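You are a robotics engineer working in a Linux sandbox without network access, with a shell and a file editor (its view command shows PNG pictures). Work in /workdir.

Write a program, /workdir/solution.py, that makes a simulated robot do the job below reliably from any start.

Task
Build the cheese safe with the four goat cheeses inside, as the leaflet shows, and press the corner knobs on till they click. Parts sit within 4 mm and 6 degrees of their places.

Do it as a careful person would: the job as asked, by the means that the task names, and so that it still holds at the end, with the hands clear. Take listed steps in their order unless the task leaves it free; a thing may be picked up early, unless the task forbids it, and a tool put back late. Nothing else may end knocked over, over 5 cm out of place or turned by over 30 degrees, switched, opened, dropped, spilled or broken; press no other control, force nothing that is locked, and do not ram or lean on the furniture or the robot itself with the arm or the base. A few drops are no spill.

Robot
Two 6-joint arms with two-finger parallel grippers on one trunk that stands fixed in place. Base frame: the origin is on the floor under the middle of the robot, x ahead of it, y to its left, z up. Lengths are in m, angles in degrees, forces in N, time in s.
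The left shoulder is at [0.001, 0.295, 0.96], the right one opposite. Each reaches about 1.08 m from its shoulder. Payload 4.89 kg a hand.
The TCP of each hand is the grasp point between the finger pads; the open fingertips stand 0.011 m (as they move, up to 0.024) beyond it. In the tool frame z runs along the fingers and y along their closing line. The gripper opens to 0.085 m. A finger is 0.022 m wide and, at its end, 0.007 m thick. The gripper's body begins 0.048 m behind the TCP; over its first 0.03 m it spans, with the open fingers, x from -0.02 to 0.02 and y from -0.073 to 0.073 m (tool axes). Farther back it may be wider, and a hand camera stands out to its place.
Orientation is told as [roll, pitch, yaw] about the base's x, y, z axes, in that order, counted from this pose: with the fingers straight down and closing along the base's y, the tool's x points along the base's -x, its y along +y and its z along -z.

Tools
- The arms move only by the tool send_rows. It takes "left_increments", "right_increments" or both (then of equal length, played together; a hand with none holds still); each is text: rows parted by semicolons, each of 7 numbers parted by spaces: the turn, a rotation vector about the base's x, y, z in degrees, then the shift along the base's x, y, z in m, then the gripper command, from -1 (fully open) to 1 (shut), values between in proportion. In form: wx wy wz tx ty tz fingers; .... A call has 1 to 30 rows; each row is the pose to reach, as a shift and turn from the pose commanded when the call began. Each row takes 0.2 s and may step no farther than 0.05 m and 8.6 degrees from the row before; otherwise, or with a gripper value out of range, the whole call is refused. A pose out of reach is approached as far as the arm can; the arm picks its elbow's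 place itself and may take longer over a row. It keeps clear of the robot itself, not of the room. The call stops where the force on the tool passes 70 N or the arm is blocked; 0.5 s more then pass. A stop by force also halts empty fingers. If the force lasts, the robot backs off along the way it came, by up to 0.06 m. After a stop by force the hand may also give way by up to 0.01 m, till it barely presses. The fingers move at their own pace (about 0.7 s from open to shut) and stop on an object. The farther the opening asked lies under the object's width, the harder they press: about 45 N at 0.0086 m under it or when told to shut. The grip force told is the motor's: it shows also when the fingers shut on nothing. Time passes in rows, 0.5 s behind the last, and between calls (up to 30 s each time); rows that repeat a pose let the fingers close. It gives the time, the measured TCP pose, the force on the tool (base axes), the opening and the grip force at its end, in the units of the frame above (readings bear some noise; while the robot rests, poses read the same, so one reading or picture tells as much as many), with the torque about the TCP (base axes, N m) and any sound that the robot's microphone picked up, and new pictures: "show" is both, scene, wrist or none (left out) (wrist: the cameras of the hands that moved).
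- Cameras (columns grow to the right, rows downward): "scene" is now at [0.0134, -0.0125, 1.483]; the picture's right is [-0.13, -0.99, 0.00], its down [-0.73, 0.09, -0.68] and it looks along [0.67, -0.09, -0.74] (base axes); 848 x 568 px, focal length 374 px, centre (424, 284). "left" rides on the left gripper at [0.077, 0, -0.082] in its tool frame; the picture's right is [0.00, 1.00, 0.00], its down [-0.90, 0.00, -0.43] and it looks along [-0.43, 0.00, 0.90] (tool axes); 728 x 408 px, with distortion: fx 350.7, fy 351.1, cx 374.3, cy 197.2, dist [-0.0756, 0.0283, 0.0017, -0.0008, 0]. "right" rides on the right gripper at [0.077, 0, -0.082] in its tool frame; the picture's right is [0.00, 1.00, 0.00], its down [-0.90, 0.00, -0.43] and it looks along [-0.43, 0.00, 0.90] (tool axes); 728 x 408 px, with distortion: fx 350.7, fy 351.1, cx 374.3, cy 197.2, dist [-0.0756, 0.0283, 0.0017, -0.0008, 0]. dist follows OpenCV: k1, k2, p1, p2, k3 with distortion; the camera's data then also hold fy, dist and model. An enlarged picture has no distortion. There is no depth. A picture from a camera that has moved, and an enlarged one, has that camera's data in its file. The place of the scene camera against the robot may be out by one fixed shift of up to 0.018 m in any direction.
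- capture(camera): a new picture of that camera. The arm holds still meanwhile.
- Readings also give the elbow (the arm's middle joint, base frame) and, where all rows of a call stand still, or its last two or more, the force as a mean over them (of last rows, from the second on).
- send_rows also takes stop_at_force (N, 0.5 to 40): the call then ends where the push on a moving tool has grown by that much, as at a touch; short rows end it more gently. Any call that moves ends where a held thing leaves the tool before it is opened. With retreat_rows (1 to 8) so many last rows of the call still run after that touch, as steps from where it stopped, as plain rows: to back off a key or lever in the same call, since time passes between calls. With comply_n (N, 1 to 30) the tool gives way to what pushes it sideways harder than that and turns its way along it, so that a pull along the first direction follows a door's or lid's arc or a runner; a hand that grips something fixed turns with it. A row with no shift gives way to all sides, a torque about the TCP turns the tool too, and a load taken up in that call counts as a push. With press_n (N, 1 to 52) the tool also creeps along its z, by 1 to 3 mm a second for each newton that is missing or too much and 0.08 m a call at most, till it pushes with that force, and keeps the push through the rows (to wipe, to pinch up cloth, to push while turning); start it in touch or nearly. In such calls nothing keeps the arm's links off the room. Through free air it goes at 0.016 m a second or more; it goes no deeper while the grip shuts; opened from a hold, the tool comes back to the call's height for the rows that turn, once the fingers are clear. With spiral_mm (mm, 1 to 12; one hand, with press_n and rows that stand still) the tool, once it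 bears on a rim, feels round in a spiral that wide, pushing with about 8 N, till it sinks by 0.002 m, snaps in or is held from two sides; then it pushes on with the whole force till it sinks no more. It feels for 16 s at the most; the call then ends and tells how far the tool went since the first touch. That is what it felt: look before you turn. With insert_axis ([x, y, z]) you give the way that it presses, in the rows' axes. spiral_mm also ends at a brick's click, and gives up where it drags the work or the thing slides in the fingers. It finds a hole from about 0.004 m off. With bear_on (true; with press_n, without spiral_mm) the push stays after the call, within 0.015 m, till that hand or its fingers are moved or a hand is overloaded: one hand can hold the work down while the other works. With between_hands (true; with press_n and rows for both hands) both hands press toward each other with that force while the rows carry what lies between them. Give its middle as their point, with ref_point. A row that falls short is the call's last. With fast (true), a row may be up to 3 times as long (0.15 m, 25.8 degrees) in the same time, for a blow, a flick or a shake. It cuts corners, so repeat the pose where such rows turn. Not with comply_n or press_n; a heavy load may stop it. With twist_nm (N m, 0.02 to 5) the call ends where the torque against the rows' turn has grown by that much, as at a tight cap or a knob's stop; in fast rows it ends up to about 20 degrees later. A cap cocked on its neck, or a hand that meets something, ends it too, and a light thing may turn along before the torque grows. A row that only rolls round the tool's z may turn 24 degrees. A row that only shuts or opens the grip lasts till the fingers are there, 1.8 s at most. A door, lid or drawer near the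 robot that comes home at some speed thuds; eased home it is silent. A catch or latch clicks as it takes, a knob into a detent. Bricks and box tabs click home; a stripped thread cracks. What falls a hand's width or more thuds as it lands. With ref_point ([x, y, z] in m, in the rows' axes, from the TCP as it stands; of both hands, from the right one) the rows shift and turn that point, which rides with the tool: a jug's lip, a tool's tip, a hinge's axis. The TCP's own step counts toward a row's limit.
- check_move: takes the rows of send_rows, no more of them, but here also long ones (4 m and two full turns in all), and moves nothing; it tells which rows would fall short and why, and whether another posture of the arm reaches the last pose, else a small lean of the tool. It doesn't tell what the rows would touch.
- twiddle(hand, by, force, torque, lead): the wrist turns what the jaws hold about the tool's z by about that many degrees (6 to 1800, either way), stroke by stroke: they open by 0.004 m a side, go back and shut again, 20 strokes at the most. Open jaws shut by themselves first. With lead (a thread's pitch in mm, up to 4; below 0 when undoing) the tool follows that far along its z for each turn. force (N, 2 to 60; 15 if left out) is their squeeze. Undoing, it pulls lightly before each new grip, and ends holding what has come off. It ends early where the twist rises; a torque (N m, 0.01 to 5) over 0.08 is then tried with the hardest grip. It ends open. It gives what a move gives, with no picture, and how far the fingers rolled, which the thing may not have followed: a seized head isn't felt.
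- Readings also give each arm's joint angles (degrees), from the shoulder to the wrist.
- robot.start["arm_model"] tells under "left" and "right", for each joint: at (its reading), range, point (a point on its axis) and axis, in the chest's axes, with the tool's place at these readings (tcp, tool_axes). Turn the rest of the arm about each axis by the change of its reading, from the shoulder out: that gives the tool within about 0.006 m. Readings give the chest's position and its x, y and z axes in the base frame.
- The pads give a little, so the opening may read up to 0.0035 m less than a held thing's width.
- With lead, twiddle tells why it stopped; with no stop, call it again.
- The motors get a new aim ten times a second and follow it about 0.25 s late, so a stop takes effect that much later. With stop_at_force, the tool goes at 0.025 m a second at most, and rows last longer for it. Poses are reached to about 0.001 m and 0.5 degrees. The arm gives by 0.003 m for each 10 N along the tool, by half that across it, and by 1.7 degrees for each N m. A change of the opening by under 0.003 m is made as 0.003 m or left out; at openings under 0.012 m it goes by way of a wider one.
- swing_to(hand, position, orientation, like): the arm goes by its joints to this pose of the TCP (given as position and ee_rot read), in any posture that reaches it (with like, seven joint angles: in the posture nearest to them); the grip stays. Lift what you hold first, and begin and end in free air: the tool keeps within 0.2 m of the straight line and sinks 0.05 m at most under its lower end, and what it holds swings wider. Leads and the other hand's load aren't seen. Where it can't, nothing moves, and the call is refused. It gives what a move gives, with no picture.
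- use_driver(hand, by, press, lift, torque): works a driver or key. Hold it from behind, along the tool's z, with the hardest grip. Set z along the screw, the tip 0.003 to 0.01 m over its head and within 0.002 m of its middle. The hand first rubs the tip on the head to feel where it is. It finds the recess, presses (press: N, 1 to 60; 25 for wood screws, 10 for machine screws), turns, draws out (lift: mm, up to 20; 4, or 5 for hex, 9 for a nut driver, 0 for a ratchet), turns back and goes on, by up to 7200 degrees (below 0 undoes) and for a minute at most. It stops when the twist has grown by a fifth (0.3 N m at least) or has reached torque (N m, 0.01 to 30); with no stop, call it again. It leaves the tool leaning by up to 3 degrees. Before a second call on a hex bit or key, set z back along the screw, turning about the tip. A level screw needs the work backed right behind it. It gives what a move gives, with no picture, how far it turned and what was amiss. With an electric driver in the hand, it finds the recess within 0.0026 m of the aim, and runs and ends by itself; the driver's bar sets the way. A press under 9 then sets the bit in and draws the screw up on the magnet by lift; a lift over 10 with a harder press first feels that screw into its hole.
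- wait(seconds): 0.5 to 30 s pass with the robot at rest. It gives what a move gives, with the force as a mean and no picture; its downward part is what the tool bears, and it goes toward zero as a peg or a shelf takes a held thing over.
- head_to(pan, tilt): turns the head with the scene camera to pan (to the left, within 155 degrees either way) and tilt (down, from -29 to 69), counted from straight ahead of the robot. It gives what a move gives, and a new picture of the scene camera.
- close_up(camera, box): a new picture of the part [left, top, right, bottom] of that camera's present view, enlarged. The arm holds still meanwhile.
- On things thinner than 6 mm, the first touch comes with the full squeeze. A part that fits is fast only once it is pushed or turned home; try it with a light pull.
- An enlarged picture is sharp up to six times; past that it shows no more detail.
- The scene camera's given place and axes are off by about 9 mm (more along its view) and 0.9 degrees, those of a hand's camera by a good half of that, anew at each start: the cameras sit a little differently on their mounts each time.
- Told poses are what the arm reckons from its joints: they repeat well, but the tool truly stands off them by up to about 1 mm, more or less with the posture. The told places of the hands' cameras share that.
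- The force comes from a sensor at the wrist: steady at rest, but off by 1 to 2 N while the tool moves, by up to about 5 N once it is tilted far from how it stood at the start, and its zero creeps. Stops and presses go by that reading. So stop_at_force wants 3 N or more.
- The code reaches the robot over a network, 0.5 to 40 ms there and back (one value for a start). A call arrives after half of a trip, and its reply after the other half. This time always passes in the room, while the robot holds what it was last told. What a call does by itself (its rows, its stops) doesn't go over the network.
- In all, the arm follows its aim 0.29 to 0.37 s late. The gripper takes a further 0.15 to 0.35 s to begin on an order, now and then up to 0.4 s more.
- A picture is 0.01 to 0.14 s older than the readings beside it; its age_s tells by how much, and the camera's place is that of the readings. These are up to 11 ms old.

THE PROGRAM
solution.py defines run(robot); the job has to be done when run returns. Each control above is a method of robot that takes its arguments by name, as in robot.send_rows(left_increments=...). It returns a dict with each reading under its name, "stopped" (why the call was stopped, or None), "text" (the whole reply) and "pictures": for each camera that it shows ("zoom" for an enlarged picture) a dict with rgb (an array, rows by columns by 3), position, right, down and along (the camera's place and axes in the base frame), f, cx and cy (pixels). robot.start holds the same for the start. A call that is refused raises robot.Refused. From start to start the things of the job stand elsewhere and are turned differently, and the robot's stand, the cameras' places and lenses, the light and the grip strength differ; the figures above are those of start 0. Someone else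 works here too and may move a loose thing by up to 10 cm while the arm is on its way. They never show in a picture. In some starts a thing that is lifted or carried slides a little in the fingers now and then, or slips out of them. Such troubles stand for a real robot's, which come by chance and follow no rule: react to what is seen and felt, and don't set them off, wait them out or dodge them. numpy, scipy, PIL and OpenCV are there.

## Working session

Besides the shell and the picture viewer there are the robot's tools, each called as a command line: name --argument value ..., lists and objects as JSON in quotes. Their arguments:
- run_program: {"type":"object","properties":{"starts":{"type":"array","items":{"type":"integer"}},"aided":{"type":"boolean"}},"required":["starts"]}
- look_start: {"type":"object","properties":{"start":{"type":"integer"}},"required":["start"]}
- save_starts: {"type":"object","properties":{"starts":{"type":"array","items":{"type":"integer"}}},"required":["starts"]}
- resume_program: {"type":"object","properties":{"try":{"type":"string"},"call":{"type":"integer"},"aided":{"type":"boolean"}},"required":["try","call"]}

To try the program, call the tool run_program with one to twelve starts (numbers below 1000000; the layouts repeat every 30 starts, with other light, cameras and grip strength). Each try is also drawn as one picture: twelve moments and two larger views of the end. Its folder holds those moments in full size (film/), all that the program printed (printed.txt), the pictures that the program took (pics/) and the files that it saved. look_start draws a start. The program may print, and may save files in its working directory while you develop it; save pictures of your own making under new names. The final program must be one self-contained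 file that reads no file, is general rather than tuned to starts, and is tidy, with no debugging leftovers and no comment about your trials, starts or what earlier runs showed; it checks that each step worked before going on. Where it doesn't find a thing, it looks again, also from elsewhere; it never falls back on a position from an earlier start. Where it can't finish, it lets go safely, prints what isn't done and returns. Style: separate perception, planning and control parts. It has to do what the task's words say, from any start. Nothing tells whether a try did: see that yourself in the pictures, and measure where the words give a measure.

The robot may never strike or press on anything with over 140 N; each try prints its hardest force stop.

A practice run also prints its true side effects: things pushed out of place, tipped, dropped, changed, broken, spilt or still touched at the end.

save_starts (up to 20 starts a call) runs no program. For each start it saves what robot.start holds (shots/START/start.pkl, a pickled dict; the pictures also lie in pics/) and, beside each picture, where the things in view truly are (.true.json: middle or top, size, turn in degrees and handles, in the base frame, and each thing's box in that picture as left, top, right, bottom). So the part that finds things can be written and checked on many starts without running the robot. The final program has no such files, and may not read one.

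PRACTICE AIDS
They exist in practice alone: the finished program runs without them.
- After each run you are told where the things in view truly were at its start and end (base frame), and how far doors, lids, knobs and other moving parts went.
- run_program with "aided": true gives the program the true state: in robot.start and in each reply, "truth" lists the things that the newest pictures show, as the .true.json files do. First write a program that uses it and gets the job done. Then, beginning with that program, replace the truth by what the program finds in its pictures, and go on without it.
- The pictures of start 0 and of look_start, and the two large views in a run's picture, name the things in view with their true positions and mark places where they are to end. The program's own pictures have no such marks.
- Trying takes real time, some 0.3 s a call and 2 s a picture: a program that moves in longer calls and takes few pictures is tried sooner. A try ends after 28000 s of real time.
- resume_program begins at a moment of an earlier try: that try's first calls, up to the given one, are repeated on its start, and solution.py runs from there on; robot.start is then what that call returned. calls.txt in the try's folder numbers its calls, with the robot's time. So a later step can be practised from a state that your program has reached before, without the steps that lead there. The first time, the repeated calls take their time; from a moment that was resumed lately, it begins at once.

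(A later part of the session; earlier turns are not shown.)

```bash
cd /workdir; cat src/40_plan.py
```

```text
# ======================================================================================
# Planning
# ======================================================================================

ROW_SHIFT, ROW_TURN = 0.045, 8.2
HOVER = 0.012


def raised(pose, height):
    return shift(height * Z) @ pose


def at_height(pose, other):
    return raised(pose, other[2, 3] - pose[2, 3])


def backed_off(tool, length):
    return tool @ shift(-length * Z)


def stand_off(kind):
    """How far behind its grasp the hand stops to look at a part."""
    return kind.height - kind.hold.height + kind.hold.depth + 0.035


def entry_height(kind):
    """How far above its place a part is brought through the open air."""
    return HOVER + (PIN_TOP - FLOOR_TOP if kind in (PANEL, FRONT) else kind.travel)


def leaning(spin, lean):
    """The tool turned about the upright, with its fingers leaning away from the camera's side."""
    return turn(spin * Z) @ turn(-lean * Y) @ DOWN


@functools.lru_cache(maxsize=None)
def grips(kind):
    """The tool's poses in the part's frame, by spin and lean, and the leans."""
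    hold = kind.hold
    leans = np.arange(hold.leans[0], hold.leans[1] + 1, 5)
    drops = hold.depth * np.cos(np.radians(leans)) + FINGER_HALF_WIDTH * np.abs(np.sin(np.radians(leans)))
    heights = np.maximum(hold.height, hold.lowest + drops)
    return np.array([[backed_off(raised(leaning(spin, lean), height), fingertip(hold.width) - hold.depth)
                      for lean, height in zip(leans, heights)]
                     for spin in np.arange(0, 360, hold.step)]), leans


class Kinematics:
    """The arm's joints for poses of the tool, in the posture that it starts in."""

    LINK_RADIUS = 0.05

    def __init__(self, start, side):
        model = start["arm_model"][side]
        points = np.array(model["point"]) + start["chest position"]
        sideways = np.array(model["axis"][1])
        tcp = np.array(model["tcp"]) + start["chest position"]
        forward = np.array(model["tool_axes"][2])
        self.shoulder = np.array([*points[0, :2], points[1, 2]])
        self.offset = (points[5] - self.shoulder) @ sideways
        self.span = sum(np.linalg.norm(np.cross(points[b] - points[a], sideways)) for a, b in ((1, 3), (3, 4)))
        self.tool = (tcp - points[5]) @ forward
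        self.wrist = np.linalg.norm(tcp - self.tool * forward - points[5])
        self.roll_limit = model["range"][6][1] - 5

    def solve(self, tools):
        """For each pose: the reach to spare, the tool's spin with its turns counted, and points in the arm."""
        axes = tools[..., :3, :3]
        centre = tools[..., :3, 3] - self.tool * axes[..., 2]
        x, y, _ = np.moveaxis(centre - self.shoulder, -1, 0)
        heading = np.arctan2(y, x) - np.arcsin(np.clip(self.offset / np.hypot(x, y), -1, 1))
        sideways = np.stack([-np.sin(heading), np.cos(heading), 0 * heading], axis=-1)
        ahead = unit(np.cross(axes[..., 2], sideways))
        bend = centre - self.wrist * ahead
        forearm = bend - self.offset * sideways
        roll = np.degrees(np.arctan2((axes[..., 1] * ahead).sum(-1), -(axes[..., 0] * ahead).sum(-1)))
        spare = self.span - np.linalg.norm(forearm - self.shoulder, axis=-1)
        joints = [centre + 0.07 * axes[..., 2], centre, bend, forearm, (2 * forearm + self.shoulder) / 3]
        links = [a + share * (b - a) for a, b in zip(joints, joints[1:]) for share in (0, 0.33, 0.67)]
        return (np.where(np.abs(roll) < self.roll_limit, spare, -1), np.degrees(heading) - roll,
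                np.stack(links, axis=-2))

    def coordinates(self, tool):
        """Position, lean (a level rotation vector) and spin; straight lines in these suit the wrist."""
        upward = -tool[:3, 2]
        lean = unit(np.cross(Z, upward)) * angle_between(Z, upward)
        spin = yaw_of(turn(-lean) @ tool @ DOWN)
        spin += 360 * np.round((self.solve(tool)[1] - spin) / 360)
        return np.array([*tool[:3, 3], *lean[:2], spin])

    @staticmethod
    def poses(coordinates):
        poses = np.tile(np.eye(4), (len(coordinates), 1, 1))
        poses[:, :3, :3] = (Rotation.from_rotvec(coordinates[:, 3:] * (1, 1, 0), degrees=True)
                            * Rotation.from_rotvec(coordinates[:, 3:] * Z, degrees=True)).as_matrix()
        poses[:, :3, 3] = coordinates[:, :3]
        return poses @ DOWN


class Obstacles:
    """Bodies to keep clear of, with their faces in the base frame."""

    def __init__(self, bodies):
        self.solids = []
        for shape, pose in bodies:
            for solid in shape.solids:
                normals = solid.planes[:, :3] @ pose[:3, :3].T
                corners = apply(pose, solid.corners)
                self.solids.append((normals, solid.planes[:, 3] - normals @ pose[:3, 3],
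                                    corners.min(axis=0), corners.max(axis=0)))

    def gaps(self, points, far):
        """How far each point is from the nearest body, up to far."""
        flat = points.reshape(-1, 3)
        gaps = np.full(len(flat), far)
        columns = flat.T.copy()
        for normals, offsets, low, high in self.solids:
            near = np.flatnonzero(columns[2] < high[2] + far)
            for axis in (0, 1):
                values = columns[axis, near]
                near = near[(values > low[axis] - far) & (values < high[axis] + far)]
            gaps[near] = np.minimum(gaps[near], (flat[near] @ normals.T + offsets).max(axis=1))
        return gaps.reshape(points.shape[:-1])


@dataclass
class Job:
    """One part to be put into one slot."""

    part: Part
    slot: int
    grip: np.ndarray  # the tool in the part's frame
    seat: np.ndarray  # the part in the floor's frame

    @property
    def kind(self):
        return self.part.kind

    def hover(self, floor):
        """The tool's pose from which the camera sees both the part and its place."""
        above = raised(floor @ self.seat @ self.grip, entry_height(self.kind))
        return shift(-self.kind.aside * unit(above[:3, 0] * (X + Y))) @ above


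@dataclass
class Route:
    line: np.ndarray  # its corners, in the coordinates of Kinematics
    rows: list        # the tool's poses
    cost: float


class Planner:
    """Chooses grasps, viewpoints and routes that the arm reaches without touching anything."""

    SPARE_REACH = 0.006
    IMPOSSIBLE = 1e4

    def __init__(self, kinematics, world):
        self.kinematics = kinematics
        self.world = world

    def obstacles(self, without=None, extra=()):
        return Obstacles([self.world.surroundings, *self.world.bodies(without), *extra])

    def lift(self, part):
        """How far a part has to be raised to get clear of the safe, its stand or the board."""
        kind, place = part.kind, apply(inverse(self.world.floor), part.pose[:3, 3])
        if np.abs(place[:2]).max() < FLOOR.half_width:
            return max(0, kind.slots[0][2, 3] + entry_height(kind) - place[2] - 0.003)
        return max(0, HOVER + (kind.stand.corners[:, 2].max() if kind.stand else 0) - place[2])

    def clearance(self, tools, skin, obstacles, far=0.025):
        """The least gap of the skin (points in the tool's frame) and the arm; -1 where out of reach."""
        spare, _, links = self.kinematics.solve(tools)
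        reached = spare > self.SPARE_REACH
        points = skin @ tools[reached, :3, :3].swapaxes(-1, -2) + tools[reached, None, :3, 3]
        radius = self.kinematics.LINK_RADIUS
        gaps = np.full(spare.shape, -1.0)
        gaps[reached] = np.minimum(obstacles.gaps(points, far).min(axis=-1),
                                   obstacles.gaps(links[reached], far + radius).min(axis=-1) - radius)
        return gaps

    def grip_costs(self, kind, pose, rise, obstacles):
        """How bad each grip is for a part that stands at the pose and is lifted or lowered by rise."""
        tools = pose @ grips(kind)[0]
        stages = [tools, *(backed_off(tools, length) for length in (0.008, 0.025, stand_off(kind))),
                  raised(tools, rise)]
        spare = np.min([self.kinematics.solve(stage)[0] for stage in stages], axis=0)
        costs = np.where(spare > self.SPARE_REACH, 1500 * np.maximum(0.03 - spare, 0), self.IMPOSSIBLE)
        for stage, wanted in zip(stages, (0.002, 0.008, 0.008, 0.016)):
            possible = costs < self.IMPOSSIBLE
            gaps = self.clearance(stage[possible], hand(kind.hold.opening).skin, obstacles, 0.016)
            costs[possible] += np.where(gaps > 0.002, 2000 * np.maximum(wanted - gaps, 0), self.IMPOSSIBLE)
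        return costs, self.kinematics.solve(tools)[1]

    def jobs(self, kind, here):
        """Ways to put a loose part of this kind into a free slot, the best first.

        Parts are shared out so that the last slot can still be filled when the others are.
        """
        world, (tools, leans) = self.world, grips(kind)
        parts, slots = world.loose_parts(kind), world.free_slots(kind)
        picks = [self.grip_costs(kind, part.pose, self.lift(part), self.obstacles()) for part in parts]
        places = [self.grip_costs(kind, world.floor @ kind.slots[slot], entry_height(kind), self.obstacles(
            extra=[(kind.body, world.floor @ kind.slots[other]) for other in slots])) for slot in slots]
        turns = np.arange(0, 360, kind.symmetry or kind.hold.step)
        spin_now = self.kinematics.solve(here)[1]
        totals = np.empty((len(parts), len(slots), len(turns), *tools.shape[:2]))
        for i, j, k in np.ndindex(totals.shape[:3]):
            pick_cost, pick_spin = picks[i]
            place_cost, place_spin = (np.roll(values, -round(turns[k] / kind.hold.step), axis=0)
                                      for values in places[j])
            totals[i, j, k] = (pick_cost + place_cost + np.abs(leans) + 0.3 * np.abs(place_spin - pick_spin)
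                               + 0.05 * np.abs(pick_spin - spin_now))
        shared = np.full(totals.shape[:2], 500.0)
        shared[linear_sum_assignment(np.minimum(totals.min(axis=(2, 3, 4)), self.IMPOSSIBLE))] = 0
        shared += 600 * np.array([[distance(part.pose, world.floor)] for part in parts])
        totals += shared[:, :, None, None, None]
        offered = set()
        for flat in np.argsort(totals, axis=None)[:np.sum(totals < self.IMPOSSIBLE)]:
            i, j, k, spin, lean = np.unravel_index(flat, totals.shape)
            manner = i, spin * kind.hold.step // 60
            if manner not in offered:
                offered.add(manner)
                note("job", kind.name, slots[j], turns[k], spin * kind.hold.step, leans[lean], totals.flat[flat])
                yield totals.flat[flat], Job(parts[i], slots[j], tools[spin, lean],
                                             kind.slots[slots[j]] @ turn(turns[k] * Z))

    def choose(self, kind, here):
        """The best job, counting the way to its slot, or None."""
        options = []
        for count, (cost, job) in enumerate(self.jobs(kind, here)):
            if count >= 20 or len(options) >= 3 or any(total < cost + 60 for total, _ in options):
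                break
            lifted = raised(job.part.pose @ job.grip, self.lift(job.part))
            route = self.carry_route(job, lifted, job.hover(self.world.floor))
            if route:
                options.append((cost + 2 * route.cost, job))
                note("option", route.cost, len(route.rows))
        return min(options, key=lambda option: option[0])[1] if options else None

    def carry_route(self, job, start, goal):
        body = apply(inverse(job.grip), job.kind.body.skin)
        obstacles = self.obstacles(job.part, [(job.kind.stand, stand.pose) for stand in self.world.stands
                                              if stand.kind is job.kind])
        return self.route(start, goal, np.vstack([hand(job.kind.hold.width).skin, body]), obstacles,
                          inverse(job.grip)[:3, 3])

    def viewpoint(self, target, heading, lean, obstacles):
        """A pose high over the target with the camera on it, at about that heading and lean; or None."""
        swings, tilts, heights = np.array(list(itertools.product(
            np.arange(-180, 180, 15), np.arange(-20, 41, 10), (0.3, 0.27, 0.24)))).T
        tools = np.array([leaning(heading + swing, tilt) for swing, tilt in zip(swings, tilts)])
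        cameras, sights = tools[:, :3, :3] @ CAMERA_PLACE, tools[:, :3, :3] @ turn(-17 * Y)[:3, 2]
        tools[:, :3, 3] = target - cameras + sights * ((heights + cameras[:, 2]) / sights[:, 2])[:, None]
        gaps = self.clearance(tools, hand(FULL_OPENING).skin, obstacles)
        usable = (gaps > 0.02) & (self.kinematics.solve(tools)[0] > 0.015)
        costs = 0.3 * np.abs(swings) + np.abs(tilts - lean) - 300 * heights + self.IMPOSSIBLE * ~usable
        return tools[np.argmin(costs)] if usable.any() else None

    @staticmethod
    def detours(start, goal, count):
        """Lines of six corners from start to goal: straight, over the top, and round about."""
        upward, way = np.eye(6)[2], goal - start
        lines = [[start] * 3 + [goal] * 3]
        for top in max(start[2], goal[2]) + np.arange(0, 0.25, 0.02):
            above = start + (top - start[2]) * upward, goal + (top - goal[2]) * upward
            for share in (0, 0.2, 0.4, 0.6):
                climb = above[0] + share * (above[1] - above[0])
                lines.append([start, climb + (start[2] - top) * upward, climb, above[1], goal, goal])
        generator = np.random.default_rng(0)
        rises = generator.uniform(0, 0.16, (count, 2, 1)) * generator.integers(0, 2, (count, 2, 1))
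        vias = start + np.sort(generator.uniform(-0.3, 1.3, (count, 2))).clip(0, 1)[..., None] * way
        vias[..., :2] += generator.normal(0, 0.05, (count, 1, 2)) + generator.normal(0, 0.025, (count, 2, 2))
        vias[..., 2] += 0.18 * generator.uniform(0, 1, (count, 1)) ** 2
        vias[::2, 0, 2] = start[2] + rises[::2, 0, 0]
        ends = np.array([start, goal]) + rises * upward
        return np.array(lines + [[start, first, *via, last, goal] for (first, last), via in zip(ends, vias)])

    def efforts(self, lines, load):
        """The rows that each line takes. They count more where a load (a point in the tool's frame)
        is high up, or could fall off the table."""
        legs = np.diff(lines, axis=1)
        rows = np.ceil(np.maximum(np.linalg.norm(legs[..., :3], axis=2) / ROW_SHIFT,
                                  np.linalg.norm(legs[..., 3:], axis=2) / ROW_TURN) - 0.01)
        rows += 0.7 * (rows > 0)
        if load is not None:
            board, places = self.world.board, self.kinematics.poses(lines.reshape(-1, 6)) @ (*load, 1)
            _, across, height = apply(inverse(board.pose), places[:, :3]).T
            risks = (25 * height + 150 * np.maximum(board.ys[0] + 0.04 - across, 0)).reshape(lines.shape[:2])
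            rows *= 1 + (risks[:, 1:] + risks[:, :-1]) / 2
        return rows.sum(axis=1)

    def route(self, start, goal, skin, obstacles, load=None):
        """A quick way from start to goal with room to spare, or None."""
        kinematics = self.kinematics
        ends = kinematics.coordinates(start), kinematics.coordinates(goal)
        end_gaps = self.clearance(np.array([start, goal]), skin, obstacles)

        def room(samples):
            gaps = self.clearance(kinematics.poses(samples), skin, obstacles)
            unavoidable = np.minimum(*(gap + 0.25 * np.linalg.norm(samples[:, :3] - end[:3], axis=1)
                                       for gap, end in zip(end_gaps, ends)))
            return np.min(gaps[gaps < unavoidable - 0.001], initial=0.025)

        def improved(best, lines):
            for effort, line in sorted(zip(self.efforts(lines, load), lines), key=lambda pair: pair[0]):
                if best and effort > best.cost:
                    break
                rows = to_rows(line)
                steps = np.arange(0.25, len(rows) - 0.99, 0.25)
                samples = np.column_stack([np.interp(steps, np.arange(len(rows)), column) for column in rows.T])
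                for stride in (7, 1):
                    least = room(samples[stride // 2::stride])
                    cost = effort + 1000 * (0.025 - least)
                    if least < 0.005 or best and cost > best.cost:
                        break
                else:
                    best = Route(line, list(kinematics.poses(rows[1:])), cost)
            return best

        best = improved(None, self.detours(*ends, 200)) or improved(None, self.detours(*ends, 1000))
        generator = np.random.default_rng(0)
        for _ in range(6 if best and load is not None else 0):
            best = improved(best, variations(best.line, generator))
        return best


def variations(line, generator, count=40):
    """Lines like this one, with some of the inner corners moved a little or toward a neighbour."""
    lines = np.tile(line, (count, 1, 1))
    lines[:, 1:-1, :3] += generator.normal(0, 0.015, (count, 4, 3)) * generator.integers(0, 2, (count, 4, 1))
    for other in lines:
        corner = generator.integers(1, 5)
        other[corner] += min(generator.uniform(0, 2), 1) * (other[corner + generator.choice((-1, 1))] - other[corner])
    return lines


def to_rows(line):
    """Cuts a line of corners into rows; the arm waits a row at each sharp corner so as not to cut it."""
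    rows, previous = [line[0]], np.zeros(3)
    for start, end in zip(line, line[1:]):
        step = end - start
        size = max(np.linalg.norm(step[:3]) / ROW_SHIFT, np.linalg.norm(step[3:]) / ROW_TURN)
        if size < 0.01:
            continue
        if previous.any() and angle_between(previous, step[:3]) > 35:
            rows.append(start)
        rows += list(np.linspace(start, end, int(np.ceil(size)) + 1)[1:])
        previous = step[:3]
    return np.array(rows + [line[-1]] * (len(rows) == 1))
```

```bash
cd /workdir; cat src/50_arm.py
```

```text
# ======================================================================================
# Control
# ======================================================================================

class Mishap(Exception):
    """A step went wrong; the text says how."""


def steps(start, goal, length=0.049):
    """The poses of a straight move, no farther apart than a row may be."""
    rotation, vector = difference(start, goal)
    count = int(np.ceil(max(np.linalg.norm(vector) / length, np.linalg.norm(rotation) / 8.5, 0.5)))
    return [displaced(start, rotation * share, vector * share) for share in np.arange(1, count + 1) / count]


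def nearest_on(line, pose):
    """The pose on a line of poses that is nearest to this one."""
    options = []
    for start, end in zip(line, line[1:]):
        rotation, vector = difference(start, end)
        share = np.clip((pose - start)[:3, 3] @ vector / max(vector @ vector, 1e-12), 0, 1)
        options.append(displaced(start, share * rotation, share * vector))
    return min(options, key=lambda option: distance(option, pose))


class Arm:
    """One arm with its gripper and its camera."""

    CALL_ROWS = 30

    def __init__(self, robot, side):
        self.robot = robot
        self.side = side
        self.readings = robot.start
        self.aim = self.pose  # the commanded pose, which rows count from
        self.opening = FULL_OPENING
        self.mount = np.eye(4)
        self.strength = 45.0  # the full grip's force
        self.sounds = collections.Counter()

    def reading(self, name):
        return self.readings[f"{self.side}_{name}"]

    @property
    def pose(self):
        rotation = Rotation.from_euler("xyz", self.reading("ee_rot"), degrees=True)
        return frame(rotation.as_matrix(), self.reading("position")) @ DOWN

    @property
    def width(self):
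        return self.reading("gripper_width")

    def holds(self, kind, force=1.0):
        return abs(self.width - kind.hold.width) < 0.003 and self.reading("gripper_force") > force

    def play(self, *poses, **options):
        """Moves through the poses, and tells whether that went without a stop."""
        rows = [row for a, b in zip([self.aim, *poses], poses) for row in steps(a, b)]
        fingers_command = 1 - 2 * self.opening / FULL_OPENING
        start = self.aim
        for first in range(0, len(rows), self.CALL_ROWS):
            batch = rows[first:first + self.CALL_ROWS]
            text = ";".join(" ".join(f"{value:.5f}" for value in np.r_[(*difference(start, row), fingers_command)])
                            for row in batch)
            self.readings = self.robot.send_rows(**{f"{self.side}_increments": text}, **options)
            for heard in re.findall(r"heard:(.*)", self.readings["text"]):
                self.sounds.update(re.findall(r"\w+", heard.replace("click", "snap")))
            if self.readings["stopped"]:
                self._reckon_aim(nearest_on([start, *batch], self.pose))
                return False
            start = batch[-1]
        self._reckon_aim(start)
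        return True

    def _reckon_aim(self, expected):
        """The joints stick a little, so small misses are taken over only in part."""
        rotation, vector = difference(expected, self.pose)
        share = 0.25 if np.linalg.norm(vector) < 0.003 and np.linalg.norm(rotation) < 1.5 else 1
        self.aim = displaced(expected, share * rotation, share * vector)

    def move(self, *poses):
        """Moves through the poses, in what should be free air."""
        for way in (poses, poses[-1:]):
            if not self.play(*way):
                raise Mishap(f"the arm was {self.readings['stopped']}")
            if distance(self.pose, poses[-1]) < 0.003:
                return
        raise Mishap("the arm fell short of its aim")

    def push_down(self, goal, force):
        """Goes over the goal and down to it and beyond, until something bears that force."""
        self.play(at_height(goal, self.aim), raised(goal, -0.005 - 0.0008 * force), stop_at_force=force)
        return self.pose[2, 3] - goal[2, 3]

    def set_opening(self, opening):
        self.opening = opening
        self.play(self.aim)

    def grip(self, kind):
        """Closes the fingers on a part, gently if it is soft, and tells whether they hold it."""
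        hold = kind.hold
        if hold.squeeze is None:
            self.set_opening(0.0)
            self.strength = max(self.reading("gripper_force"), 15.0)
        else:
            self.set_opening(hold.width - max(0.0022, 0.0006 + 0.0095 * hold.squeeze / self.strength))
            for _ in range(4):
                before = self.width
                if self.play(self.aim) and abs(self.width - before) < 0.0005:
                    break
        return self.holds(kind, force=2.5)

    def look(self):
        picture = self.robot.capture(camera=self.side)["pictures"][self.side]
        return View({**picture, "position": apply(self.pose, CAMERA_PLACE)}, self.mount,
                    [(fingers(round(self.width, 3)), self.pose)])
```

```bash
cd /workdir; cat src/60_build.py
```

```text
class Builder:
    """Carries out the leaflet's steps, and checks each."""

    PARKED = shift((0.45, 0.35, 1.1)) @ DOWN
    # Places along the board, with the camera's heading and lean, from which it is overlooked.
    STATIONS = ((0.03, 30, 10), (0.4, 45, 20), (0.28, 60, 10), (0.12, 135, 0), (-0.15, 165, 0), (-0.31, 105, 0),
                (-0.3, 45, 10))
    MORE_STATIONS = ((-0.1, 20, 10), (0.2, 10, 10), (0, 90, 0), (-0.4, 90, 0))
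    SEARCH_ORDER = (ROOF, RACK, CHEESE, FRONT, PANEL, POST, KNOB)
    # For each new look at a part that hasn't gone in: where around its place it is tried.
    PROBES = (((0, 0),), ((0, 0), (1.5, 0), (-1.5, 0), (0, 1.5), (0, -1.5)),
              ((0, 0), (1.7, 1.7), (-1.7, -1.7), (1.7, -1.7), (-1.7, 1.7), (3, 0), (-3, 0), (0, 3), (0, -3)),
              ((0, 0),))
    PATIENCE = 8  # mishaps with one kind of part

    def __init__(self, robot):
        self.robot = robot
        self.arm = Arm(robot, "right")
        self.kinematics = Kinematics(robot.start, "right")
        self.world = self.planner = None
        self.job = None  # the job whose part is between the fingers
        self.knob_presses = {}  # for each slot, the tool on its knob's top, in the floor's frame

    def build(self):
        Arm(self.robot, "left").move(self.PARKED)
        self.survey()
        for kind in LEAFLET_STEPS:
            self.fill(kind)
        self.review(KNOB)
        self.fill(KNOB)
        self.secure_knobs()

    def unfinished(self):
        """The parts that aren't in their places, in words."""
        counts = [(kind, len(self.world.free_slots(kind) if self.world else kind.slots)) for kind in LEAFLET_STEPS]
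        return ", ".join(f"{count} x {kind.name}" for kind, count in counts if count)

    def fill(self, kind):
        """Puts in all the parts of one kind."""
        mishaps = 0
        while self.world.free_slots(kind):
            note("checkpoint", self)
            try:
                self.pick(kind)
                self.place(self.job)
            except Mishap as mishap:
                mishaps += 1
                self.let_go()
                if mishaps > self.PATIENCE:
                    raise
                print(f"Trying again: {mishap}.")
                note("mishap", str(mishap))
                self.review(kind)

    # ---- Looking ----

    def find_work(self):
        """The board, roughly, from the head's camera."""
        for direction in (None, (0, 45), (-30, 45), (30, 45)):
            reply = (self.robot.capture(camera="scene") if direction is None
                     else self.robot.head_to(pan=direction[0], tilt=direction[1]))
            view = View(reply["pictures"]["scene"])
            floor = find_floor(view)
            if floor is not None:
                return find_board([view], floor)
        raise Mishap("the safe's floor wasn't found")

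    def travel(self, goal, opening, obstacles):
        route = self.planner.route(self.arm.aim, goal, hand(max(opening, self.arm.opening)).skin, obstacles)
        if route is None:
            raise Mishap("there is no free way for the hand")
        self.arm.opening = opening
        self.arm.move(*route.rows)

    def overlook(self, along, heading, lean):
        """A view of the board at this place along it, from above whatever is missing and may stand there."""
        board, obstacles = self.world.board, self.planner.obstacles(extra=self.world.unknown())
        goal = self.planner.viewpoint(apply(board.pose, along * X), yaw_of(board.pose) + heading, lean, obstacles)
        if goal is None:
            raise Mishap("the board can't be overlooked")
        self.travel(goal, FULL_OPENING, obstacles)
        return self.arm.look()

    def calibrate(self, views):
        """Measures the safe's floor, and by it the true place of the hand's camera."""
        for view in views:
            floor = find_floor(view)
            if floor is not None:
                fit = calibrate(FLOOR.shape, floor, views)
                self.arm.mount = views[0].mount
                note("mount", self.arm.mount, fit)
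                if fit.convincing:
                    return levelled(fit.pose)
        raise Mishap("the safe's floor couldn't be measured from near by")

    def survey(self):
        """Finds the board, the safe's floor and all the parts."""
        self.world = world = World(self.find_work())
        self.planner = Planner(self.kinematics, world)
        views = [self.overlook(*station) for station in self.STATIONS]
        world.set_board(find_board(views, self.calibrate(views)))
        for station in (*self.MORE_STATIONS, None):
            for kind in self.SEARCH_ORDER:
                if kind in (ROOF, POST):
                    world.align(views)
                world.search(kind, views)
            if world.read_label(views) and not world.unknown() or station is None:
                break
            views.append(self.overlook(*station))
        note("surveyed", world)

    def look_for(self, kind):
        """Finds the missing parts of a kind, from the nearest stations first."""
        world = self.world
        along = apply(inverse(world.board.pose), self.arm.pose[:3, 3])[0]
        stations = sorted(self.STATIONS + self.MORE_STATIONS, key=lambda station: abs(station[0] - along))
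        views = []
        for count, station in enumerate(stations, 1):
            views.append(self.overlook(*station))
            world.align(views[-1:])
            if count % 2 == 0 or count == len(stations):
                world.search(kind, views, world.levels(kind), 2 if count < len(stations) else 1)
            if not world.missing(kind) and (kind is not FRONT or world.read_label(views)):
                return
        raise Mishap(f"a {kind.name} isn't to be found")

    def review(self, kind):
        """Looks from above at where the safe stands, and at which parts of this kind are in it."""
        for heading in (60, 120, 15):
            along = apply(inverse(self.world.board.pose), self.world.floor[:3, 3])[0]
            views = [self.overlook(along, heading, 0)]
            fit = self.world.measure_safe(views)
            if fit.convincing:
                self.world.take_stock(kind, fit.pose, views)
                return
        raise Mishap("the safe isn't to be found")

    # ---- Taking a part ----

    def pick(self, kind):
        """Closes the fingers on a loose part of this kind, and makes it the job in hand."""
        arm, world = self.arm, self.world
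        for _ in range(8):
            if world.missing(kind):
                self.look_for(kind)
            job = self.planner.choose(kind, arm.aim)
            if job is None:
                raise Mishap(f"no {kind.name} can be reached")
            expected = job.part.pose
            self.travel(backed_off(expected @ job.grip, stand_off(kind)), kind.hold.opening, self.planner.obstacles())
            views = [arm.look()]
            fit = world.measure_loose(job.part, views)
            note("loose", kind.name, fit, expected)
            as_planned = distance(expected, fit.pose) < 0.006 and abs(yaw_of(inverse(expected) @ fit.pose)) < 8
            if not world.notice_moves(views, job.part) and fit.convincing and as_planned:
                if self.grasp(job):
                    self.job = job
                    return
                self.release(kind, backed_off(fit.pose @ job.grip, stand_off(kind)))
                fit = world.measure_loose(job.part, [arm.look()])
                note("loose", kind.name, fit, expected)
        raise Mishap(f"no {kind.name} could be taken")

    def grasp(self, job):
        """Goes down round the part and closes the fingers; tells whether they hold it."""
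        arm, kind = self.arm, job.kind
        grasp = job.part.pose @ job.grip
        if not arm.play(backed_off(grasp, stand_off(kind) - 0.02), grasp, stop_at_force=4):
            return False
        if not arm.grip(kind):
            return False
        rotation, vector = difference(np.eye(4), inverse(grasp) @ arm.pose)
        job.grip = job.grip @ displaced(np.eye(4), rotation * Y, vector * (X + Z))
        return True

    def release(self, kind, goal=None):
        """Opens the fingers and draws the hand back along them."""
        arm = self.arm
        arm.opening, self.job = kind.hold.opening, None
        arm.move(arm.aim, *steps(arm.aim, backed_off(arm.aim, stand_off(kind)) if goal is None else goal, 0.025))

    def let_go(self):
        """Frees the hand; a part that it still holds is set down where it came from."""
        arm, job = self.arm, self.job
        if job is None:
            return
        if not arm.holds(job.kind):
            self.job = None
            self.world.lose(job.part)
            arm.set_opening(job.kind.hold.opening)
            return
        back = job.part.pose @ job.grip
        try:
            self.carry(job, raised(back, self.planner.lift(job.part)))
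            self.lower(job, back, self.planner.lift(job.part) - HOVER, self.PROBES[1])
        except Mishap:
            arm.push_down(at_height(arm.aim, back), 3)
            self.world.lose(job.part)
        self.release(job.kind)

    # ---- Putting it in ----

    def place(self, job):
        """Carries the part in hand to its slot, puts it in, and checks that it sits there."""
        arm, world, kind = self.arm, self.world, job.kind
        self.carry(job, job.hover(world.floor))
        arm.sounds["snap"], finish = 0, self.click_on if kind is KNOB else self.press_home
        for probes in self.PROBES:
            seated = self.line_up(job)
            if self.lower(job, seated, kind.travel, probes if kind.travel else probes[:1]) and finish(job, seated):
                break
            arm.move(*steps(arm.aim, raised(seated, entry_height(kind)), 0.01), job.hover(world.floor))
        else:
            raise Mishap(f"the {kind.name} doesn't go in")
        world.lose(job.part)
        world.built.append((kind, job.slot))
        self.release(kind)
        views = [arm.look()]
        fit = world.measure_safe(views)
        world.take_stock(kind, fit.pose if fit.convincing else world.floor, views)
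        if (kind, job.slot) not in world.built:
            raise Mishap(f"the {kind.name} didn't stay in its place")

    def carry(self, job, goal):
        """Lifts the part clear of what it stands in, and takes it to the goal."""
        arm = self.arm
        for _ in range(3):
            stands_at = arm.aim @ inverse(job.grip)
            lifted = raised(arm.aim, self.planner.lift(Part(job.kind, stands_at)))
            route = self.planner.carry_route(job, lifted, goal)
            if route is None:
                raise Mishap(f"there is no free way for the {job.kind.name}")
            if arm.play(*steps(arm.aim, lifted, 0.008), lifted, *route.rows, goal):
                return
            self.check_grip(job, arm.look())
        raise Mishap(f"the arm was {arm.readings['stopped']}")

    def check_grip(self, job, view):
        """Makes sure that the part is still in the hand, and measures how it sits there."""
        if not self.arm.holds(job.kind):
            raise Mishap(f"the {job.kind.name} has slipped out of the fingers")
        tool = self.arm.pose
        fit = measure_held(job.kind, job.grip, tool, [view], self.world.bodies(job.part))
        note("held", job, fit, tool, self.world)
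        if fit.convincing:
            job.grip = inverse(fit.pose) @ tool

    def line_up(self, job):
        """Holds the part over its place by what the camera shows of both. Returns the tool's pose at the seat."""
        arm, world = self.arm, self.world
        for _ in range(4):
            view = arm.look()
            self.check_grip(job, view)
            safe = world.measure_safe([view], job.part, [(job.kind.body, arm.pose @ inverse(job.grip))])
            note("safe", safe, job, arm.pose)
            if safe.quality < 0.5:
                raise Mishap("the safe isn't where it was")
            hover = job.hover(safe.pose)
            rotation, vector = difference(arm.pose, hover)
            if np.linalg.norm(vector) < 0.005 and np.linalg.norm(rotation) < 2:
                break
            self.carry(job, hover)
        return safe.pose @ job.seat @ job.grip

    def lower(self, job, seated, travel, probes):
        """Lowers the part at each probe (mm aside) in turn; tells whether it got past the rim of its place."""
        arm, kind = self.arm, job.kind
        if np.linalg.norm((arm.aim - seated)[:2, 3]) > 0.01:
            arm.move(at_height(seated, arm.aim))
        for probe in probes:
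            gap = arm.push_down(shift(self.world.floor[:3, :2] @ probe / 1000) @ seated, kind.force)
            note("gap", kind.name, probe, gap)
            if not arm.holds(kind):
                raise Mishap(f"the {kind.name} has slipped out of the fingers")
            if gap < max(travel - 0.004, 0.0025):
                return True
            arm.move(raised(arm.aim, 0.006))
        return False

    def press_home(self, job, seated):
        """Presses the part on where it stands proud, and tells whether it is at its seat."""
        arm, kind = self.arm, job.kind
        gap = arm.pose[2, 3] - seated[2, 3]
        if kind.travel and gap > 0.0015:
            gap = arm.push_down(at_height(arm.aim, seated), kind.press)
            note("pressed", kind.name, gap)
        return gap < 0.0025

    def click_on(self, job, seated):
        """Makes a knob click. Where the fingers slid on it first, their shut tips press it on."""
        arm = self.arm
        if not arm.sounds["snap"] and arm.pose[2, 3] - seated[2, 3] > 0.0035:
            return False
        top = apply(self.world.floor @ job.seat, KNOB.height * Z)
        on_top = backed_off(frame(arm.aim[:3, :3], top), fingertip(0.0))
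        self.knob_presses[job.slot] = inverse(self.world.floor) @ on_top
        if not arm.sounds["snap"]:
            self.world.lose(job.part)
            self.release(KNOB, raised(on_top, HOVER))
            arm.set_opening(0.0)
            self.press_knob(on_top)
        return True

    def press_knob(self, on_top):
        gap = self.arm.push_down(on_top, KNOB.press)
        note("pressed from above", gap, self.arm.sounds)
        if not self.arm.sounds["snap"] and gap > 0.002:
            self.arm.move(backed_off(self.arm.aim, 0.03))
            raise Mishap("the knob doesn't click")

    def secure_knobs(self):
        """Presses all the knobs once more if one was heard to come loose."""
        if not self.arm.sounds.pop("pop", 0):
            return
        for press in self.knob_presses.values():
            on_top = self.world.floor @ press
            self.travel(raised(on_top, 2 * HOVER), 0.0, self.planner.obstacles())
            self.arm.sounds["snap"] = 0
            self.press_knob(on_top)
            self.arm.move(raised(on_top, 4 * HOVER))


def run(robot):
    builder = Builder(robot)
    try:
        builder.build()
    except Mishap as mishap:
        print(f"Stopped because {mishap}. Not in place: {builder.unfinished() or 'nothing that is known of'}.")
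    else:
        print("The cheese safe is built.")
```

```bash
cd /workdir; cat dev/harness.py dev/build.py dev/show.sh dev/data.py
```

```text
# ---- development harness ----
import pickle as _pk, time as _time, traceback as _tb, base64 as _b64, zlib as _zl
np.set_printoptions(precision=4,suppress=True,linewidth=250)
_KINDS={k.name:k for k in (FLOOR,*LEAFLET_STEPS)}
_NAMES={'rack':'drying rack','cheese':'goat cheese','post':'grooved post','gauze panel':'gauze panel','front panel':'front panel','roof':'safe roof','knob':'corner knob','floor':'cheese safe floor'}
class _S: n=0; log=None; truth=[]; verbose=False; notes=[]; t=0; quiet=False; cpu=0
def _log(*a,show=False):
    s=' '.join(str(x) for x in a)
    if _S.log: _S.log.write(s+'\n'); _S.log.flush()
    if (show or _S.verbose) and not _S.quiet: print(s)
def _d(a,b):
    r,v=difference(a,b); R=a[:3,:3].T
    return '(%.1f %.1f %.1f mm; %.1f %.1f %.1f)'%(*(1000*R@v),*(R@r))
def _true(name,pose,kind=None):
    k=_KINDS[name]; c=apply(pose,k.height/2*Z)
    T=[t for t in _S.truth if t['name']==_NAMES[name]]
    if not T: return ''
    t=min(T,key=lambda t:np.linalg.norm(c-t['centre']))
    e=1000*pose[:3,:3].T@(c-t['centre'])
    return 'err(%.1f %.1f %.1f; yaw %.1f tilt %s)'%(*e,(yaw_of(pose)-t['yaw']+180)%360-180,t['tilt'])
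def _state(b):
    w=b.world
    return dict(mount=b.arm.mount,opening=b.arm.opening,strength=b.arm.strength,board=(w.board.pose,w.board.xs,w.board.ys),floor=w.floor,built=[(k.name,s) for k,s in w.built],
                loose=[(p.kind.name,p.pose) for p in w.loose],stands=[(p.kind.name,p.pose) for p in w.stands],kin=b.kinematics.__dict__)
def _restore(b,s):
    b.kinematics.__dict__.update(s['kin']); b.arm.mount=s['mount']; b.arm.opening=s['opening']; b.arm.strength=s.get('strength',45)
    w=b.world=World(Area(*s['board'])); w.floor=s['floor']; b.planner=Planner(b.kinematics,w)
    w.built=[(_KINDS[k],i) for k,i in s['built']]; w.loose=[Part(_KINDS[k],p) for k,p in s['loose']]; w.stands=[Part(_KINDS[k],p) for k,p in s['stands']]
def note(tag,*a):
    _S.notes.append((_S.n,tag,*a))
    if tag=='checkpoint':
        if _S.rec: _pk.dump(('checkpoint',_S.n,_state(a[0])),_S.rec); _S.rec.flush()
        _log('== call',_S.n,'t %.0f cpu %.0f'%(_S.t,_time.process_time()),'built',len(a[0].world.built))
    elif tag=='mount': _log('mount',_d(np.eye(4),a[0]),'q %.2f'%a[1].quality,'floor',a[1].pose[:3,3],_true('floor',a[1].pose),show=True)
    elif tag=='surveyed':
        w=a[0]; _log('found',{k.name[:5]:len(w.loose_parts(k)) for k in LEAFLET_STEPS},show=True)
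        for p in w.loose: _log('  ',p.kind.name,(inverse(w.floor)@p.pose)[:3,3],round(yaw_of(inverse(w.floor)@p.pose),1),_true(p.kind.name,p.pose))
    elif tag=='loose': _log(' loose',a[0],'q %.2f/%.0f'%(a[1].quality,a[1].length),_d(a[2],a[1].pose),_true(a[0],a[1].pose))
    elif tag=='placed': _log(' placed',a[0],a[3],'q %.2f/%.0f'%(a[1].quality,a[1].length),_d(a[2],a[1].pose),_true(a[0],a[2]))
    elif tag=='held':
        job,held,tool,w=a; name=job.kind.name
        _log(' held',name,'q %.2f/%.0f'%(held.quality,held.length),'vs grip',_d(tool@inverse(job.grip),held.pose),_true(name,held.pose))
    elif tag=='safe':
        safe,job,tool=a
        _log(' safe q %.2f/%.0f'%(safe.quality,safe.length),_true('floor',safe.pose),'part vs seat',_d(safe.pose@job.seat,tool@inverse(job.grip)))
    elif tag=='route': pass
    else: _log(' ',tag,*[round(float(x),4) if isinstance(x,(float,np.floating)) else x for x in a],show=False)
_S.rec=None
class _Recorder:
    def __init__(s,robot):
        s._r=robot; s.start=robot.start; s.Refused=robot.Refused; s._save('start',{},robot.start)
    def _save(s,name,kw,r):
        if r.get('truth'): _S.truth=r['truth']
        _S.t=r.get('t',_S.t)
        if _S.rec:
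            q=dict(r); q['pictures']={c:{**p,'rgb':cv2.imencode('.png',np.ascontiguousarray(p['rgb']),[cv2.IMWRITE_PNG_COMPRESSION,1])[1]} for c,p in (r.get('pictures') or {}).items()}
            _pk.dump((name,kw,q),_S.rec); _S.rec.flush()
        if 'right_position' in r and name!='start':
            ex=[l for l in r['text'].split('\n') if not l.startswith(('left_','right_','chest','head','t:','right joints','left joints','stopped'))]
            rows=kw.get('right_increments','').split(';')
            _log('   #%d %.1f %s n%d'%(_S.n,r['t'],name,len(rows)),{k:v for k,v in kw.items() if 'incr' not in k} or '',r['right_position'],r['right_ee_rot'],'F',r['right_ft_force'],'M',r['right_moment'],'w',r['right_gripper_width'],r['right_gripper_force'],(r['stopped'] or '')[:90],ex or '')
        elif name!='start': _log('   #%d %s'%(_S.n,name))
    def __getattr__(s,name):
        def call(**kw):
            _S.n+=1
            r=getattr(s._r,name)(**kw); s._save(name,kw,r); return r
        return call
_run=run
def run(robot):
    _S.log=open('log.txt','w'); _S.rec=open('rec.pkl','wb')
    if _RESUME:
        state=_pk.loads(_zl.decompress(_b64.b64decode(_RESUME)))
        Builder.survey=lambda b:_restore(b,state); Builder.PARKED=Arm(robot,'left').pose
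        robot.start.setdefault('arm_model',None); Kinematics.__init__=lambda *a:None
    try: _run(_Recorder(robot))
    except Exception: _log(_tb.format_exc(),show=True)
    _log('end: calls',_S.n,'t',_S.t,'cpu %.0f'%_time.process_time(),show=True)
"""python dev/build.py final | dev [--resume TRY CALL] [--patch file]"""
import glob,sys,re,pickle,base64,zlib
src=''.join(open(f).read() for f in sorted(glob.glob('/workdir/src/*.py')))
a=sys.argv[1:]
if a[0]=='final':
    src=''.join(l for l in src.splitlines(True) if not re.match(r'\s*note\(',l))
else:
    res=''
    if '--resume' in a:
        i=a.index('--resume'); f=open(f'/workdir/runs/{a[i+1]}/rec.pkl','rb'); st=None
        while True:
            try: e=pickle.load(f)
            except EOFError: break
            if e[0]=='checkpoint' and e[1]==int(a[i+2]): st=e[2]
        res=base64.b64encode(zlib.compress(pickle.dumps(st))).decode(); assert st
    src+=open('/workdir/dev/harness.py').read()+f'\n_RESUME={res!r}\n'
    if '--patch' in a: src+=open(a[a.index('--patch')+1]).read()
compile(src,'solution.py','exec'); open('/workdir/solution.py','w').write(src); print(len(src.splitlines()),'lines')
#!/bin/bash
# show.sh run from to : compact log
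sed -E 's/stopped in row ([0-9]+) \(right hand\): the force on the tool changed.{0,40}/FS\1/; s/stopped in row ([0-9]+) \(right hand\): /STOP\1 /; s/; the commanded pose is now the//; s/np.float64//g; s/send_rows //; s/\{.stop_at_force.: ([0-9]+)\}/f\1/; s/ M \[[^]]*\]//' /workdir/runs/$1/log.txt | grep -v -E "facings|capture$" | awk -v a=$2 -v b=$3 '{if (match($0,/^   #[0-9]+/)) n=substr($0,5,RLENGTH-4)+0; if (n>=a && n<=b) print}' | cut -c1-${4:-190}
exec(open('/workdir/dev/lib.py').read())
def wview(p,M=np.eye(4)):
    p=loadpic(p)
    T=p['tool'] if 'tool' in p else frame(Rotation.from_euler('xyz',p['rot'],degrees=True).as_matrix(),p['tcp'])@DOWN
    v=View(p,M,[(fingers(round(p.get('width',0.085),3)),T)]); v.tool=T; v.truth=p.get('truth'); return v
def floor_of(tr): return tpose([t for t in tr if 'floor' in t['name']][0])
def load006(s):
    vs=[wview(f'/workdir/runs/006_start{s}/{n}.pkl') for n in('s0','s1','s2')]
    F=floor_of(sum([v.truth for v in vs],[]))
    def posed(v): return F@shift(v[:3])@turn(v[3:6])
    def mounted(v): return shift(v[6:9])@turn(v[9:])
    def sample(v,r):
        for w in vs: w.mount=mounted(v)
        return [EdgeSamples(w,FLOOR.shape,posed(v),(),r) for w in vs]
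    v,q,l=adjust(sample,lambda v,g:g.predicted(posed(v),g.view.told@mounted(v)),(.0007,.0007,.0005,.2,.2,.3,.006,.006,.006,.7,.7,.7),(0.02,0.012,0.005,0.002,0.001))
    for w in vs: w.mount=mounted(v)
    near={n:wview(f'/workdir/runs/006_start{s}/{n}.pkl',mounted(v)) for n in('post','pan','knob','rack','ch1','ch2','ch3','ch4')}
    return levelled(posed(v)),vs,near
def load008(s):
    R,c=records(f'008_start{s}'); st=c[12]
    return st['floor'],[recview(R,n,st['mount']) for n in(4,6,8,10,12)],R,c
SURVEYS=[os.path.basename(p) for p in sorted(glob.glob('/workdir/runs/0*_start*')) if os.path.basename(p)[:3] in('008','010','011') or os.path.basename(p) in('009_start304','009_start306')]
def survey_views(run):
    """Raw wrist views of a recorded survey (mount = identity), the true floor, and the records."""
    R,c=records(run); n=5 if run[:3] in('008','009') else 9
    idx=[i for i,e in enumerate(R) if e[0]=='capture' and e[1]['camera']=='right'][:n]
    tr=sum([R[i][2].get('truth') or [] for i in idx],[])
    return [recview(R,i) for i in idx],floor_of(tr),R
def true_mount(vs,F):
    def posed(v): return F@shift(v[:3])@turn(v[3:6])
    def mounted(v): return shift(v[6:9])@turn(v[9:])
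    def sample(v,r):
        for w in vs: w.mount=mounted(v)
        return [EdgeSamples(w,FLOOR.shape,posed(v),(),r) for w in vs]
    v,q,l=adjust(sample,lambda v,g:g.predicted(posed(v),g.view.told@mounted(v)),(.0007,.0007,.00001,.2,.2,.4,.006,.006,.006,.7,.7,.7),(0.02,0.012,0.005,0.002,0.001))
    for w in vs: w.mount=mounted(v)
    return mounted(v),posed(v),q
def aligned(run):
    F,M=pickle.load(open('/workdir/dev/aligned.pkl','rb'))[run]; vs=survey_views(run)[0]
    for v,m in zip(vs,M): v.mount=m
    return vs,F
```

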